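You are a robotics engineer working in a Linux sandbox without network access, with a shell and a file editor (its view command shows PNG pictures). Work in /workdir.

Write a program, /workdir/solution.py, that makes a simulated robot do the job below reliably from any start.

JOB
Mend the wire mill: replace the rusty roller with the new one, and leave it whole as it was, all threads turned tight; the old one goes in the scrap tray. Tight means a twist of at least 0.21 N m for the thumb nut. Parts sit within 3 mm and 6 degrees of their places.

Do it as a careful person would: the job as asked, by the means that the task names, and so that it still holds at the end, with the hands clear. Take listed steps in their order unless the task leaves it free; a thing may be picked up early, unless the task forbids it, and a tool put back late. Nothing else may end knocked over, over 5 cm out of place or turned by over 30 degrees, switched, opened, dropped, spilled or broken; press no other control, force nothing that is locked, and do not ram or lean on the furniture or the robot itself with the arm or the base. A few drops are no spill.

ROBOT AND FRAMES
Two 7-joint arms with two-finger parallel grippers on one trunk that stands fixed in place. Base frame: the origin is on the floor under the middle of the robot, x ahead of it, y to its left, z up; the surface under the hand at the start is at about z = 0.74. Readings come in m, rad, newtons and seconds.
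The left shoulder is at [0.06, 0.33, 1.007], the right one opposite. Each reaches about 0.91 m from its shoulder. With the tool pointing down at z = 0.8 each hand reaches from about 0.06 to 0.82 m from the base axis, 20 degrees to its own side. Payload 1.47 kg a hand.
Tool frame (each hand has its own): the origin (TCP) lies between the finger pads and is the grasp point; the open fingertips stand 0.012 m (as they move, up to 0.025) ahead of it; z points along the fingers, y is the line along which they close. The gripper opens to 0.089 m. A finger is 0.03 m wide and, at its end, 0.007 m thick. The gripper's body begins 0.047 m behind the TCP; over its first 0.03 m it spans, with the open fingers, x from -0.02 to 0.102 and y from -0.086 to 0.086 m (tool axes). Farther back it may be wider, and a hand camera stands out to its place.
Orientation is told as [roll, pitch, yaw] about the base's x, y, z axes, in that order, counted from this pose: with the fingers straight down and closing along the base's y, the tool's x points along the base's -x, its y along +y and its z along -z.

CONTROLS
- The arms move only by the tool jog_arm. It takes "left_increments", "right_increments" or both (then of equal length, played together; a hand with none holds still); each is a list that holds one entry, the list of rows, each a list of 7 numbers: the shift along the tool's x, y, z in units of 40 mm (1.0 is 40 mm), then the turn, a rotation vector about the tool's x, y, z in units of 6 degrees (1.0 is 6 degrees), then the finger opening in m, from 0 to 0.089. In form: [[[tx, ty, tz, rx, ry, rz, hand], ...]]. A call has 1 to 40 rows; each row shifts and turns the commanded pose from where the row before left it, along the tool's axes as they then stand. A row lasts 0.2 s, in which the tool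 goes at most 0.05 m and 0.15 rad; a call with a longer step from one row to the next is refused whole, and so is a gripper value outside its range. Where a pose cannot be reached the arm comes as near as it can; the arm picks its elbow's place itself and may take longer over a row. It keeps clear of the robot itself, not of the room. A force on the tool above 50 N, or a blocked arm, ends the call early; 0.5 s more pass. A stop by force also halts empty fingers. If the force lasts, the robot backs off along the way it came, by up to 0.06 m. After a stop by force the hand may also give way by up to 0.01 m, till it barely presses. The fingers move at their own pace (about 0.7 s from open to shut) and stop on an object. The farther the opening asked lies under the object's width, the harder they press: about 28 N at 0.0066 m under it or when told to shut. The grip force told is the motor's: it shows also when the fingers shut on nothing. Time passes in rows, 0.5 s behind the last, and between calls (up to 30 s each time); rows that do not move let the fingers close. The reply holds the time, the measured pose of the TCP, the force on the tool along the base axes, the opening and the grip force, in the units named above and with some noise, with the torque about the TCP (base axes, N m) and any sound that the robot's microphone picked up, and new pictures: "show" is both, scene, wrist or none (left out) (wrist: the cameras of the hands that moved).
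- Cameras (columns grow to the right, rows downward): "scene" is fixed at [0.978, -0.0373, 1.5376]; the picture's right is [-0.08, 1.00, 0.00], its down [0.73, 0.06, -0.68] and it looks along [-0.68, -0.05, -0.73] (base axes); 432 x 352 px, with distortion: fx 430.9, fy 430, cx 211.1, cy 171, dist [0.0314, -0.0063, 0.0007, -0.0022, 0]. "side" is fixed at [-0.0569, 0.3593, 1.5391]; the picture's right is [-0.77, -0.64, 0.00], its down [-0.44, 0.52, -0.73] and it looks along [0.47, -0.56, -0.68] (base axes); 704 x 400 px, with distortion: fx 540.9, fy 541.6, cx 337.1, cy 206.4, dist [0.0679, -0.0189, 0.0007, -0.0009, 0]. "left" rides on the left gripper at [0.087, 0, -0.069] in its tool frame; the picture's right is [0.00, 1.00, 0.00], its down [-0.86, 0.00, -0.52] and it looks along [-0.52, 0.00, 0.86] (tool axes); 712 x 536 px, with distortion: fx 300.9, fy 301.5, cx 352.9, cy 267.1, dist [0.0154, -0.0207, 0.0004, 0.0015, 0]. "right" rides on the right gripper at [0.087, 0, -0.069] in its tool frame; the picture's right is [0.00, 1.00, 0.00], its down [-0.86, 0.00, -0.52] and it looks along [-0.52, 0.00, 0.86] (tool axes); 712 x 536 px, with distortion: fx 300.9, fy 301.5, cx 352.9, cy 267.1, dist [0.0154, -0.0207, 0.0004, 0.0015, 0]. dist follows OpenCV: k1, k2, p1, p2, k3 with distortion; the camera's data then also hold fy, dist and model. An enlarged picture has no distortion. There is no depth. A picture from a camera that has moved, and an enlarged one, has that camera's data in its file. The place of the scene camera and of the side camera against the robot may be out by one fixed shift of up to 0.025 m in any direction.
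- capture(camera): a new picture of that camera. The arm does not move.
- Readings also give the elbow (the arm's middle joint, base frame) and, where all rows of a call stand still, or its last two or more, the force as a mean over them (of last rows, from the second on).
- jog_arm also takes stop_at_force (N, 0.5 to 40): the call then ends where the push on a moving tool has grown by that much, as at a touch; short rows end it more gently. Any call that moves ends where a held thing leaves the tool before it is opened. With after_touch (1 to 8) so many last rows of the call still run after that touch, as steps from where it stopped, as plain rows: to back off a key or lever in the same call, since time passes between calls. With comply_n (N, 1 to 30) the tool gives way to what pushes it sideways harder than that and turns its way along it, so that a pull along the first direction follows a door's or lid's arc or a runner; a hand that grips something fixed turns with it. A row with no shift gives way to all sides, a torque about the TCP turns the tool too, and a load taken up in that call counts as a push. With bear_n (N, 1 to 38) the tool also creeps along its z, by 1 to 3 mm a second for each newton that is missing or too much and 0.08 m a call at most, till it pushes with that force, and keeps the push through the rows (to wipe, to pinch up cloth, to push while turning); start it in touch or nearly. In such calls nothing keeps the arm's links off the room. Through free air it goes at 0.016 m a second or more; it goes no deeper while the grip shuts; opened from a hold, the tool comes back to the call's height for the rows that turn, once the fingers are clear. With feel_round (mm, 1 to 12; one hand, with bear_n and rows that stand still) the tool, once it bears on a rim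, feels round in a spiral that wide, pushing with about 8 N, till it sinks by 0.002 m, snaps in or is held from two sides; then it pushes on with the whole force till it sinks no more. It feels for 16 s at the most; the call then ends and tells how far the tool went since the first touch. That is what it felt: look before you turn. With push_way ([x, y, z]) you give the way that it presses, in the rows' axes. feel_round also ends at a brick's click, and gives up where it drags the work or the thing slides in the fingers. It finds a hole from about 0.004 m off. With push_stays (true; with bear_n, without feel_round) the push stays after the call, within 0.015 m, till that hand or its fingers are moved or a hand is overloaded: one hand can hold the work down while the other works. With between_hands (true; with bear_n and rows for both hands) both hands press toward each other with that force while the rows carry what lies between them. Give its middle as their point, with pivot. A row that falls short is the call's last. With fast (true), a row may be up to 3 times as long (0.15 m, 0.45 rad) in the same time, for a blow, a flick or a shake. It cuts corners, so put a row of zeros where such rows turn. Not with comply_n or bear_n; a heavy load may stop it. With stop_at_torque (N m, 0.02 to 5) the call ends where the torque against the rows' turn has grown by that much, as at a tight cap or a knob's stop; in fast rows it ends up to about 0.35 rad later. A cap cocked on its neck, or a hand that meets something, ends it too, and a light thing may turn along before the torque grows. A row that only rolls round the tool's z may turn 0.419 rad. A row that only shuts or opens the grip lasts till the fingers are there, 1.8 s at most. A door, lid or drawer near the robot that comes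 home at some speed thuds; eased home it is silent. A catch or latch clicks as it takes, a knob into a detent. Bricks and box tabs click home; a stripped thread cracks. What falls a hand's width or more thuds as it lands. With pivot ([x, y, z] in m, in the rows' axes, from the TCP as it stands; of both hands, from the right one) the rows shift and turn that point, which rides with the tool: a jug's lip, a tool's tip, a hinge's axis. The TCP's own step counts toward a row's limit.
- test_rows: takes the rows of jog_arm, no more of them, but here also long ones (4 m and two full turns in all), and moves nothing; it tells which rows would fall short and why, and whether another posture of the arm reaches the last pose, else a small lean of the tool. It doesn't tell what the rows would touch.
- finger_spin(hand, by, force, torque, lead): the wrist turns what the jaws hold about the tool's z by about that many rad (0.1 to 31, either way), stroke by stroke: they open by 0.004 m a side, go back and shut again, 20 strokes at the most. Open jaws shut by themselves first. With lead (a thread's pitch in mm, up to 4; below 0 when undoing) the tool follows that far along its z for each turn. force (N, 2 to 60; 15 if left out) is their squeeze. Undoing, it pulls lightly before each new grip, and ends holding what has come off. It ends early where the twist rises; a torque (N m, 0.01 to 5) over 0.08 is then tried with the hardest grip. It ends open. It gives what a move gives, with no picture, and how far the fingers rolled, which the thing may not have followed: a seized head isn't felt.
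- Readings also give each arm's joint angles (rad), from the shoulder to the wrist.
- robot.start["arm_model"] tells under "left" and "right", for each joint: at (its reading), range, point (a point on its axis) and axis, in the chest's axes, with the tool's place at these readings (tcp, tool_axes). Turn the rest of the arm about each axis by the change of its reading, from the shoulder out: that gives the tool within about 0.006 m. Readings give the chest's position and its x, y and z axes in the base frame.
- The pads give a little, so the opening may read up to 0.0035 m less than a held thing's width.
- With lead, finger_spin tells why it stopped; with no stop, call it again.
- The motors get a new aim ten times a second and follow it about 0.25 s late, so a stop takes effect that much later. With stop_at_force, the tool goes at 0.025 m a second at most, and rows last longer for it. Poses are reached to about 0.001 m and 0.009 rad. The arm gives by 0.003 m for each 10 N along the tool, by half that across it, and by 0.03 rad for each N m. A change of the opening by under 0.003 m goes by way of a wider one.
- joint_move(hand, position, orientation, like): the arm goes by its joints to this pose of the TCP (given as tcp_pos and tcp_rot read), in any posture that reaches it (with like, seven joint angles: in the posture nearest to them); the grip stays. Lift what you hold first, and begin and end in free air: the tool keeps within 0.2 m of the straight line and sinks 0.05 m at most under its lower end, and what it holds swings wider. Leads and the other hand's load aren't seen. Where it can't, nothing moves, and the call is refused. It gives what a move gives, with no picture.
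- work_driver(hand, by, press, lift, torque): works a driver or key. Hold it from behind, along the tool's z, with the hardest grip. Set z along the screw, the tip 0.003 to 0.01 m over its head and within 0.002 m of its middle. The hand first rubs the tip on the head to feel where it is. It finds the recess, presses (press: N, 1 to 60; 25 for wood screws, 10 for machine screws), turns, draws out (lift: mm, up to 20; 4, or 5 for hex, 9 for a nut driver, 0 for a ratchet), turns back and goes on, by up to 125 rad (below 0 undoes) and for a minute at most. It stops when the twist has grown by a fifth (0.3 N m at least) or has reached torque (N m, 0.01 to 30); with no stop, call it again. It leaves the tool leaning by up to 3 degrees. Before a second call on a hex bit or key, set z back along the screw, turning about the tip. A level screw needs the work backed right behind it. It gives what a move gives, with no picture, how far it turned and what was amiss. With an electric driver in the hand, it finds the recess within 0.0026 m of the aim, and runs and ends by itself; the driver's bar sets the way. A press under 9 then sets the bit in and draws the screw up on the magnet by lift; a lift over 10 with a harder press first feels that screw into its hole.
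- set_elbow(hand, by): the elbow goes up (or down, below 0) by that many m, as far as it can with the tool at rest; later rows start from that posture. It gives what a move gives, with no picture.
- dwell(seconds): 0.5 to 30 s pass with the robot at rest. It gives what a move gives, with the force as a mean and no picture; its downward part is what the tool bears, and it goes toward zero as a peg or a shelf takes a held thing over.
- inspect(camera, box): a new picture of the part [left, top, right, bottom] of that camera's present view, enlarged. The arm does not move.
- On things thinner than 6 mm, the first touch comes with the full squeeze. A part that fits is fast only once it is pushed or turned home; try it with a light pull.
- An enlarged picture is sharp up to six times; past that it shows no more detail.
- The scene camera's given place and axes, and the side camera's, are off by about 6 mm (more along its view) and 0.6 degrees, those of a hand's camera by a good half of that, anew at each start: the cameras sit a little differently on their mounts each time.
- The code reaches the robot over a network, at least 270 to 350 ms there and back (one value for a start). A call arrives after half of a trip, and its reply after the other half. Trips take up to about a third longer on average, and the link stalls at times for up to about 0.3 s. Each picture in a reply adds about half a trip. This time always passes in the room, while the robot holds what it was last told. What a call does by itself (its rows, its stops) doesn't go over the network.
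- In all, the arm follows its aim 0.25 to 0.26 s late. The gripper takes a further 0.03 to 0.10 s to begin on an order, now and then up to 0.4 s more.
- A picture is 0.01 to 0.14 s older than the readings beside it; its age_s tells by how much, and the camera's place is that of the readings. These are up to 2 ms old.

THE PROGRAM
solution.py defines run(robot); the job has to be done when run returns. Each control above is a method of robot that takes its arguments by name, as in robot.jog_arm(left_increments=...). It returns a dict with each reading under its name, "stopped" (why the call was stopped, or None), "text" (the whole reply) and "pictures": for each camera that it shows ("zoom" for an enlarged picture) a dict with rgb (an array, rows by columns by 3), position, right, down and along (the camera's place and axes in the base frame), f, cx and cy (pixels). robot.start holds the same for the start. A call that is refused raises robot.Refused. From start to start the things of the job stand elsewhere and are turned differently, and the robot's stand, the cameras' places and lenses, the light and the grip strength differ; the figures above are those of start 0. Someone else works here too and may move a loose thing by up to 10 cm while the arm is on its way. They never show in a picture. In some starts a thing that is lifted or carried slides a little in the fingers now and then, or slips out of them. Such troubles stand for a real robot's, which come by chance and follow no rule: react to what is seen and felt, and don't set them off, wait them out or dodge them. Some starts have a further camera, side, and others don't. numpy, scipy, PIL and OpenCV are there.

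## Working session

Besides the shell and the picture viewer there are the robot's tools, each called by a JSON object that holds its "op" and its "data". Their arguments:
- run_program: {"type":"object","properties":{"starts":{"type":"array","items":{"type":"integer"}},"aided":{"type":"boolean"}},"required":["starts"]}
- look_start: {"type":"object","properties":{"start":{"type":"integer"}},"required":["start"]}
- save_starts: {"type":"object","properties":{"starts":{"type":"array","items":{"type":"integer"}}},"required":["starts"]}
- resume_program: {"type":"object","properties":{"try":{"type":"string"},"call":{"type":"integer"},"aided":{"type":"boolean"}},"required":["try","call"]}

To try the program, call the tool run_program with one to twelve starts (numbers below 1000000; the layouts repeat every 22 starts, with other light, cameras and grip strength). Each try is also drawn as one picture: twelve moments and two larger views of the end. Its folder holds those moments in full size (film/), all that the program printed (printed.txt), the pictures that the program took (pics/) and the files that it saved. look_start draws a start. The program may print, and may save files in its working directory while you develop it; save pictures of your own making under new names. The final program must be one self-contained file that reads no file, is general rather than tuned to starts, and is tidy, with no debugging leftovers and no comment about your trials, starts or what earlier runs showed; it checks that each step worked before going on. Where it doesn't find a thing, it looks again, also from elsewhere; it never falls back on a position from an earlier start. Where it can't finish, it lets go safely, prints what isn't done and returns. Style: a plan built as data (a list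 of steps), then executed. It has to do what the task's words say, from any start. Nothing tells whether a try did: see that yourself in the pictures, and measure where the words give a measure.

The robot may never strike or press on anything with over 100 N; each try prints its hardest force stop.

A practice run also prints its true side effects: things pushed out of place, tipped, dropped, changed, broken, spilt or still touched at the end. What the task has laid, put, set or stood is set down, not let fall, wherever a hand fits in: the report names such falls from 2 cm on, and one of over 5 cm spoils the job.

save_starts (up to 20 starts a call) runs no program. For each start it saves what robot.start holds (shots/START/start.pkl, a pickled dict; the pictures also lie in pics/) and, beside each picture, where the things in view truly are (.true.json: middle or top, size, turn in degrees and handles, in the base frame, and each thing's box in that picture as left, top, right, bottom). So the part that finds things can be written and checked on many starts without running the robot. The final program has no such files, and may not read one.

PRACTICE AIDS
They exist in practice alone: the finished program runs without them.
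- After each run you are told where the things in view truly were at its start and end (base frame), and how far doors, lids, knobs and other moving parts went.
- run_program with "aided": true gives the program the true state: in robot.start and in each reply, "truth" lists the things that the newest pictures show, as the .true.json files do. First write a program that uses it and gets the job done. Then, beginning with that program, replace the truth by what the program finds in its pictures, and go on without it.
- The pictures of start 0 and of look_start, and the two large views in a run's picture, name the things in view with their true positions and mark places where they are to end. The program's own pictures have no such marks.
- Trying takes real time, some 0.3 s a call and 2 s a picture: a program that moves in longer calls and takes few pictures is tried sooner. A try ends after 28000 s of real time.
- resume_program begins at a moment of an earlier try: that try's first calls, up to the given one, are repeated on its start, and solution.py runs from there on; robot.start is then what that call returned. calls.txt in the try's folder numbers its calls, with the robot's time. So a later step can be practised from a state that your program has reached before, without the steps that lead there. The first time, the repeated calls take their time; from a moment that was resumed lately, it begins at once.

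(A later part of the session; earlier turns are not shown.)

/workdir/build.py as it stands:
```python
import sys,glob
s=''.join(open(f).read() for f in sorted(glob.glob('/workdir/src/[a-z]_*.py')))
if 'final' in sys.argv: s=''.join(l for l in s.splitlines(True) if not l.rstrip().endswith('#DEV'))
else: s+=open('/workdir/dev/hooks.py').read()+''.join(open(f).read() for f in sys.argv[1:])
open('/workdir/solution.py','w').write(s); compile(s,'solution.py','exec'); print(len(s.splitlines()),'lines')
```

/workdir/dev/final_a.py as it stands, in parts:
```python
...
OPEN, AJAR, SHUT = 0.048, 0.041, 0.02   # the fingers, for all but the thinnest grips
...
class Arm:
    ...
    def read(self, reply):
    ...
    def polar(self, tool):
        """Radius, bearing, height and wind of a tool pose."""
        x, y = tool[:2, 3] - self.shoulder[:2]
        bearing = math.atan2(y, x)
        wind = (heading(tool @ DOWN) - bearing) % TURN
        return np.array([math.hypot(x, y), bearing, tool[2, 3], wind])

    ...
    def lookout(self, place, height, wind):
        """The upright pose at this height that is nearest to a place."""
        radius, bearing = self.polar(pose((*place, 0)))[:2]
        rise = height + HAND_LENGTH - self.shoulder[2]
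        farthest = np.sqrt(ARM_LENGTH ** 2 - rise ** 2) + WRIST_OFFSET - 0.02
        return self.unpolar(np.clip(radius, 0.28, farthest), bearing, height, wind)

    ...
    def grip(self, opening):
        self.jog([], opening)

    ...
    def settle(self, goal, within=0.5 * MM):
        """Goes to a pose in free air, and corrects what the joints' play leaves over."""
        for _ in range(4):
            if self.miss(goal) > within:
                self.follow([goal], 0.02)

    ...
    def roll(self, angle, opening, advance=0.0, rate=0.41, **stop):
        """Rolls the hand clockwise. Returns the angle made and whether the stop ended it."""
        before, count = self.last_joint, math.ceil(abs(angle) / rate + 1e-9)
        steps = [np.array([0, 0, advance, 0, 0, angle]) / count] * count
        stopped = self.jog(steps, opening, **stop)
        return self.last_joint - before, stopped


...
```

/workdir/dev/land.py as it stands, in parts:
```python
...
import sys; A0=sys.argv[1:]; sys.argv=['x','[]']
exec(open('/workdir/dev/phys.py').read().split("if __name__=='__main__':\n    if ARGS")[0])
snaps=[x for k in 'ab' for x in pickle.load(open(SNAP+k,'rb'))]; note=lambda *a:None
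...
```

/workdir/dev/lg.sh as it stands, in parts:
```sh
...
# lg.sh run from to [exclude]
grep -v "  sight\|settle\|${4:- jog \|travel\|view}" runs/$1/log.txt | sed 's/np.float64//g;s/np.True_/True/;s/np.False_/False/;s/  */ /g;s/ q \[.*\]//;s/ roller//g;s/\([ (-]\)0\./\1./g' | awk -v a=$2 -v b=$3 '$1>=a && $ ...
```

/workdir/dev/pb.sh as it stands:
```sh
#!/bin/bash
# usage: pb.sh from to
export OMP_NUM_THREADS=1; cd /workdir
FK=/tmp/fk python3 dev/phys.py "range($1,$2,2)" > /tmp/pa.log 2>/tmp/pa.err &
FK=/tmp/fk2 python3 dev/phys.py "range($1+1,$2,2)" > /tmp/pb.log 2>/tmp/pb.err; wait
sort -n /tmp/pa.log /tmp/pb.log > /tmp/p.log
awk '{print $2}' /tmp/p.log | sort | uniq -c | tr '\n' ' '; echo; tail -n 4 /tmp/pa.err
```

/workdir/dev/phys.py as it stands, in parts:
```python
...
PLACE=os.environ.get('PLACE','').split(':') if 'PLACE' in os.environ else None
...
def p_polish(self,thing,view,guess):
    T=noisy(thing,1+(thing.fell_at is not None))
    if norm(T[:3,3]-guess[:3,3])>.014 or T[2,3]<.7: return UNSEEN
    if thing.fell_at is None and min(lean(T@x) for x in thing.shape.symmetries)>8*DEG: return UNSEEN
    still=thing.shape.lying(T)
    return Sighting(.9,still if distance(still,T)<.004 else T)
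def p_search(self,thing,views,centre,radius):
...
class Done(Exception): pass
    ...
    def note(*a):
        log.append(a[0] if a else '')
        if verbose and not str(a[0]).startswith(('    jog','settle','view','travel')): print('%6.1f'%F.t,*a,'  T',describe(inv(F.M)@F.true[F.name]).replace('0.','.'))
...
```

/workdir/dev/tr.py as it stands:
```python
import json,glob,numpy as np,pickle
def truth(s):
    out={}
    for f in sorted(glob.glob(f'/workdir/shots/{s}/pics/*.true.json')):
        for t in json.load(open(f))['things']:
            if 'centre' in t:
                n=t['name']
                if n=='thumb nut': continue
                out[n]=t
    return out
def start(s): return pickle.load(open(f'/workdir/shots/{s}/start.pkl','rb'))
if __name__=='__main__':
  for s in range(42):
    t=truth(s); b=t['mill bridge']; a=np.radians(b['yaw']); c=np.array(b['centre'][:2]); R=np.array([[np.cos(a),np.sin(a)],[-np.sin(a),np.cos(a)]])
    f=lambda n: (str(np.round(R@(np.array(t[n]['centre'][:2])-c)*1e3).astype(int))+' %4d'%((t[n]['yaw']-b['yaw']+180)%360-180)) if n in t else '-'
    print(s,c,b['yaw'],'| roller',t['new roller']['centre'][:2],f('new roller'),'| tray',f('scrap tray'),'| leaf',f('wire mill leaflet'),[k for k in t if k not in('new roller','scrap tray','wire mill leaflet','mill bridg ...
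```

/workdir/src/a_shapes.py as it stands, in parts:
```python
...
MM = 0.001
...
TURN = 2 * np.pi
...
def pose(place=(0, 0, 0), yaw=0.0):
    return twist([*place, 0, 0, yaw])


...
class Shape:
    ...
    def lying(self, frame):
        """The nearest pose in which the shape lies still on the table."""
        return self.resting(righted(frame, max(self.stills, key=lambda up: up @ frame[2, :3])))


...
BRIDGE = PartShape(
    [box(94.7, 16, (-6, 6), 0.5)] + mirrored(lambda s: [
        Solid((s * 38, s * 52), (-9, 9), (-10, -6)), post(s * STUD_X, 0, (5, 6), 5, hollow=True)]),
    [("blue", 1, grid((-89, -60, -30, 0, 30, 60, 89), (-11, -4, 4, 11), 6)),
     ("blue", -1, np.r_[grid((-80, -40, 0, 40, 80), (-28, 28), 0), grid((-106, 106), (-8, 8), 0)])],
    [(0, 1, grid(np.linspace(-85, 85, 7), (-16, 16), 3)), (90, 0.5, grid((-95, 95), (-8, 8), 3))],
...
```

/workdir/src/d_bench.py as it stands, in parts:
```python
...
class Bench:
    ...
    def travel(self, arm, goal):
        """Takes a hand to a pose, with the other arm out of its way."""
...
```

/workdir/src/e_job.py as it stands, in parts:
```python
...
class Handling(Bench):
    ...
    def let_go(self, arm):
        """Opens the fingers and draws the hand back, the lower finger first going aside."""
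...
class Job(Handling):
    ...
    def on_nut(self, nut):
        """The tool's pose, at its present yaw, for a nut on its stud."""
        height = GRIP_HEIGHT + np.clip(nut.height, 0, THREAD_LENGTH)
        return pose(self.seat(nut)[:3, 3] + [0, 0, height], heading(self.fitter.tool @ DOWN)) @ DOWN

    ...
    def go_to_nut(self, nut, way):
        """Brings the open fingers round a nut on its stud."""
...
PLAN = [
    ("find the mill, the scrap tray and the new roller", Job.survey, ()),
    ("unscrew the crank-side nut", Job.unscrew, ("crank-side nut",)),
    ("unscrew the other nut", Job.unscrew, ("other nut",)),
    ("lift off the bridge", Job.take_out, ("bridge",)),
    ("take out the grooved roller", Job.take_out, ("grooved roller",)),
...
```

```bash
cd /workdir && sed -n 150,200p dev/phys.py; grep -n "def p_\|class Fake\|def capture\|def sight" dev/fake.py | head
```

```text
        if part.mounted: return
        if 'rusty' in part.name: return job.scrap(part.name)
        if snap['step']<6 and job.gap(part,part.pose)<.015: job.take_out(part.name)
        if part.shape is NUT:
            arm=job.fetch_for_seat(part); job.travel(arm,job.over_stud(part,1,.028)); job.line_up(arm,np.zeros(3))
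        else: job.put_in(part.name)
    why=[]; res='FAIL'
    if F.landed[2,3]<.7: res='floor'
    elif F.w[F.hand]>.024: res='held'
    else:
      for _ in range(ATTEMPTS):
        try: job.get_ready(part.name); finish(); res='ok'; break
        except Trouble as e: why.append(str(e).replace(part.name,'#')); note('TROUBLE',e)
        except Capped: res='CAP'; break
        except Exception: res='CRASH'; traceback.print_exc(); break
    print(i,res,'L%d s%d'%(snap['n'],snap['step']),part.name[:7],where,'t %.0f parks %d drags %d hard %.0f cpu %.0f'%(F.t,log.count('spot'),log.count('drag'),F.hard,time.process_time()-t0),*dict.fromkeys(why),flush=True)
if __name__=='__main__':
    if ARGS[0]=='collect': collect()
    else:
        snaps=[x for k in 'ab' for x in pickle.load(open(SNAP+k,'rb'))]; snaps=[x for x in snaps if not PLACE or (PLACE[0] in x['held'][0] and x['step']>5 and (x['T'][2,3]>.85))]; Bench.sight=p_sight; Bench.polish=p_polish; Bench.search=p_search; note_view=lambda *a:None
        for i in eval(ARGS[0]): test(i,snaps,len(ARGS)>1)
8:class Fake:
24:    def capture(s,camera):
69:def sight(self,thing,view,guess,leeway):
```

```bash
cd /workdir && python3 - <<'E'
p='/workdir/dev/phys.py'; s=open(p).read()
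s=s.replace("snaps=[x for x in snaps if not PLACE or","snaps=[x for x in snaps if os.environ.get('ONLY','') in x['held'][0]]; snaps=[x for x in snaps if not PLACE or")
s=s.replace("    still=thing.shape.lying(T)\n","    if thing.shape is BRIDGE and F.rng.random()<.5: T=T@pose(yaw=np.pi)\n    still=thing.shape.lying(T)\n")
s=s.replace("    print(i,res,'L%d","    if res=='ok' and part.shape is BRIDGE and F.true[part.name][:3,0]@F.M[:3,0]<0: res='reversed'\n    print(i,res,'L%d")
open(p,'w').write(s)
E
ONLY=bridge timeout 550 dev/pb.sh 0 70; grep -v " ok " /tmp/p.log | cut -c1-150 | head -30; awk '{for(i=1;i<NF;i++){if($i=="parks")p+=$(i+1); if($i=="t")t+=$(i+1)}} END{print "parks",p/NR,"t",t/NR}' /tmp/p.log
```

```text
7 floor L19 s9 crank-s ( 174   63 -43320) lean  90 t 0 parks 0 drags 0 hard 0 cpu 0
parks 0.5 t 50.25
```

```bash
cd /workdir; ps aux | grep "phys.py" | grep -v grep | wc -l; ls -la /tmp/p.log /tmp/pa.log /tmp/pb.log; wc -l /tmp/pa.log /tmp/pb.log; tail -n 3 /tmp/pa.err /tmp/pb.err; sort -n /tmp/pa.log /tmp/pb.log | cut -c1-170 | tail -50; diff -r src src_v5
```

```text
0
-rw-r--r-- 1 agent agent 1278 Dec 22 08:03 /tmp/p.log
-rw-r--r-- 1 agent agent 2658 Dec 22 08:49 /tmp/pa.log
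-rw-r--r-- 1 agent agent 2357 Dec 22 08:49 /tmp/pb.log
  33 /tmp/pa.log
  28 /tmp/pb.log
  61 total
==> /tmp/pa.err <==

==> /tmp/pb.err <==
11 ok L4 s3 bridge (  -3 -114  10) lean   0 t 60 parks 1 drags 0 hard 9 cpu 7
12 ok L5 s8 bridge (-125  130  10) lean   0 t 34 parks 0 drags 0 hard 9 cpu 3
13 ok L17 s8 bridge ( -12  -88  16) lean 133 t 228 parks 4 drags 3 hard 41 cpu 103
14 ok L4 s8 bridge ( -35 -215  10) lean   0 t 35 parks 0 drags 0 hard 9 cpu 3
15 ok L19 s8 bridge (-215    8  10) lean   0 t 56 parks 0 drags 0 hard 8 cpu 7
16 ok L1 s8 bridge (  -5 -107  10) lean   0 t 35 parks 0 drags 0 hard 8 cpu 4
17 ok L11 s3 bridge ( -64 -123  10) lean   0 t 37 parks 0 drags 0 hard 8 cpu 4
18 ok L17 s8 bridge ( -29  -57  15) lean 137 t 363 parks 4 drags 4 hard 38 cpu 100
19 ok L3 s8 bridge (  -7  -73  16) lean  90 t 184 parks 3 drags 1 hard 33 cpu 59 the fingers met something on their way to the #
20 ok L17 s8 bridge ( -26  -94  25) lean  90 t 62 parks 1 drags 0 hard 9 cpu 9
21 ok L10 s8 bridge (   9 -132   6) lean 180 t 99 parks 2 drags 0 hard 9 cpu 12
22 ok L13 s3 bridge (   1    2 131) lean   0 t 10 parks 0 drags 0 hard 3 cpu 1
23 ok L0 s8 bridge ( 179  -53  10) lean   0 t 38 parks 0 drags 0 hard 8 cpu 4
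24 ok L14 s8 bridge (   1 -122   6) lean 180 t 163 parks 4 drags 0 hard 57 cpu 24 the left arm was stopped: force
25 ok L20 s8 bridge (   8 -132  20) lean   8 t 33 parks 0 drags 0 hard 9 cpu 3
26 ok L17 s3 bridge ( -10  -68  16) lean  90 t 248 parks 5 drags 2 hard 41 cpu 77
27 ok L0 s3 bridge (  11    0 131) lean   0 t 64 parks 1 drags 0 hard 10 cpu 7
28 ok L7 s8 bridge (  12 -185  10) lean   0 t 64 parks 1 drags 0 hard 21 cpu 10
29 ok L19 s8 bridge (-197   13  10) lean   0 t 58 parks 0 drags 0 hard 23 cpu 7
30 ok L2 s8 bridge ( -69 -146  10) lean   0 t 42 parks 0 drags 0 hard 9 cpu 5
31 ok L1 s8 bridge (   1  -18 129) lean  41 t 227 parks 2 drags 5 hard 39 cpu 43
32 ok L17 s3 bridge ( -47 -170  10) lean   0 t 35 parks 0 drags 0 hard 8 cpu 4
33 ok L17 s3 bridge ( -51 -173  10) lean   0 t 34 parks 0 drags 0 hard 8 cpu 4
34 ok L0 s8 bridge (  77  -33 100) lean  48 t 45 parks 0 drags 0 hard 9 cpu 6
35 ok L2 s8 bridge ( -61 -149  13) lean  30 t 73 parks 0 drags 1 hard 14 cpu 20
36 ok L14 s8 bridge (  -3  -89  10) lean   0 t 36 parks 0 drags 0 hard 9 cpu 4
37 ok L4 s8 bridge ( -16 -143  10) lean   0 t 36 parks 0 drags 0 hard 22 cpu 4
38 ok L8 s8 bridge ( -95 -110  10) lean   0 t 34 parks 0 drags 0 hard 8 cpu 3
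39 ok L21 s3 bridge ( -82 -113  10) lean   0 t 35 parks 0 drags 0 hard 8 cpu 4
40 ok L3 s3 bridge ( -70  -60  14) lean 144 t 179 parks 2 drags 3 hard 35 cpu 29
41 ok L7 s8 bridge (  10 -208  10) lean   0 t 53 parks 0 drags 0 hard 8 cpu 6
42 ok L2 s3 bridge ( -56 -144  10) lean   0 t 38 parks 0 drags 0 hard 8 cpu 4
43 ok L20 s8 bridge ( -21  -77  10) lean   0 t 116 parks 2 drags 1 hard 34 cpu 47
44 ok L7 s8 bridge (  14 -166  16) lean  54 t 120 parks 0 drags 3 hard 34 cpu 21
45 ok L19 s3 bridge (-204   11  10) lean   0 t 57 parks 0 drags 0 hard 9 cpu 7
46 ok L20 s8 bridge ( -10 -145  12) lean  16 t 33 parks 0 drags 0 hard 9 cpu 3
47 ok L2 s8 bridge ( -65 -170  10) lean   0 t 43 parks 0 drags 0 hard 23 cpu 4
48 ok L4 s3 bridge (  -1  -79  16) lean  90 t 62 parks 1 drags 0 hard 9 cpu 7
49 ok L0 s8 bridge ( 175  -56   6) lean 180 t 90 parks 2 drags 0 hard 9 cpu 8
50 ok L13 s3 bridge (  -5  -94  10) lean   0 t 40 parks 0 drags 0 hard 9 cpu 3
51 ok L14 s8 bridge (   3  -80  10) lean   0 t 39 parks 0 drags 0 hard 9 cpu 3
52 ok L21 s3 bridge ( -64  -89   6) lean 180 t 97 parks 2 drags 0 hard 10 cpu 12
53 ok L11 s8 bridge ( -62 -119  10) lean   0 t 37 parks 0 drags 0 hard 9 cpu 3
54 ok L12 s3 bridge ( -37   99   6) lean 180 t 95 parks 2 drags 0 hard 9 cpu 11
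55 ok L21 s3 bridge ( -17  -81  16) lean  90 t 97 parks 1 drags 0 hard 10 cpu 11 the fingers met something on their way to the #
56 ok L14 s3 bridge (  -7  -97  10) lean   0 t 36 parks 0 drags 0 hard 9 cpu 4
58 ok L20 s8 bridge ( -11  -89  13) lean  25 t 56 parks 0 drags 1 hard 9 cpu 10
60 ok L4 s8 bridge (   0  -22 127) lean  34 t 161 parks 2 drags 3 hard 36 cpu 19
62 ok L18 s3 bridge (  11 -142  10) lean   0 t 40 parks 0 drags 0 hard 9 cpu 3
64 ok L20 s8 bridge ( -10  -69   6) lean 180 t 165 parks 4 drags 1 hard 38 cpu 54
diff -r src/a_shapes.py src_v5/a_shapes.py
435d434
<         self.former = np.eye(4)         # its last pose, while its pose is not known
441,442c440
<         self.pose, self.mounted = None, False
<         self.former, self.fell_at = last_place, last_place[:2, 3]
---
>         self.pose, self.mounted, self.fell_at = None, False, last_place[:2, 3]
diff -r src/d_bench.py src_v5/d_bench.py
258,264c258
<         """Notes where a thing was seen. A fallen part may have dropped back into its seat.
< 
<         The ends of the bridge look alike, so it is taken to have turned the shorter way.
<         """
<         before = thing.former if thing.pose is None else thing.pose
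<         if thing.shape is BRIDGE and place[:3, 0] @ before[:3, 0] < 0:
<             place = place @ pose(yaw=np.pi)
---
>         """Notes where a thing was seen. A fallen part may have dropped back into its seat."""
380c374
<         _, lack, path = min(plans, key=lambda plan: plan[0])
---
>         cost, lack, path = min(plans, key=lambda plan: plan[0])
diff -r src/e_job.py src_v5/e_job.py
532c532
<         """Gets a part into the fitter's hand, ready to go into its seat the way round it was."""
---
>         """Gets a part into the fitter's hand, ready to go into its seat."""
534c534
<         seats = [seat] if part.shape is BRIDGE else [seat @ turn for turn in part.shape.symmetries]
---
>         seats = [seat @ turn for turn in part.shape.symmetries]
```

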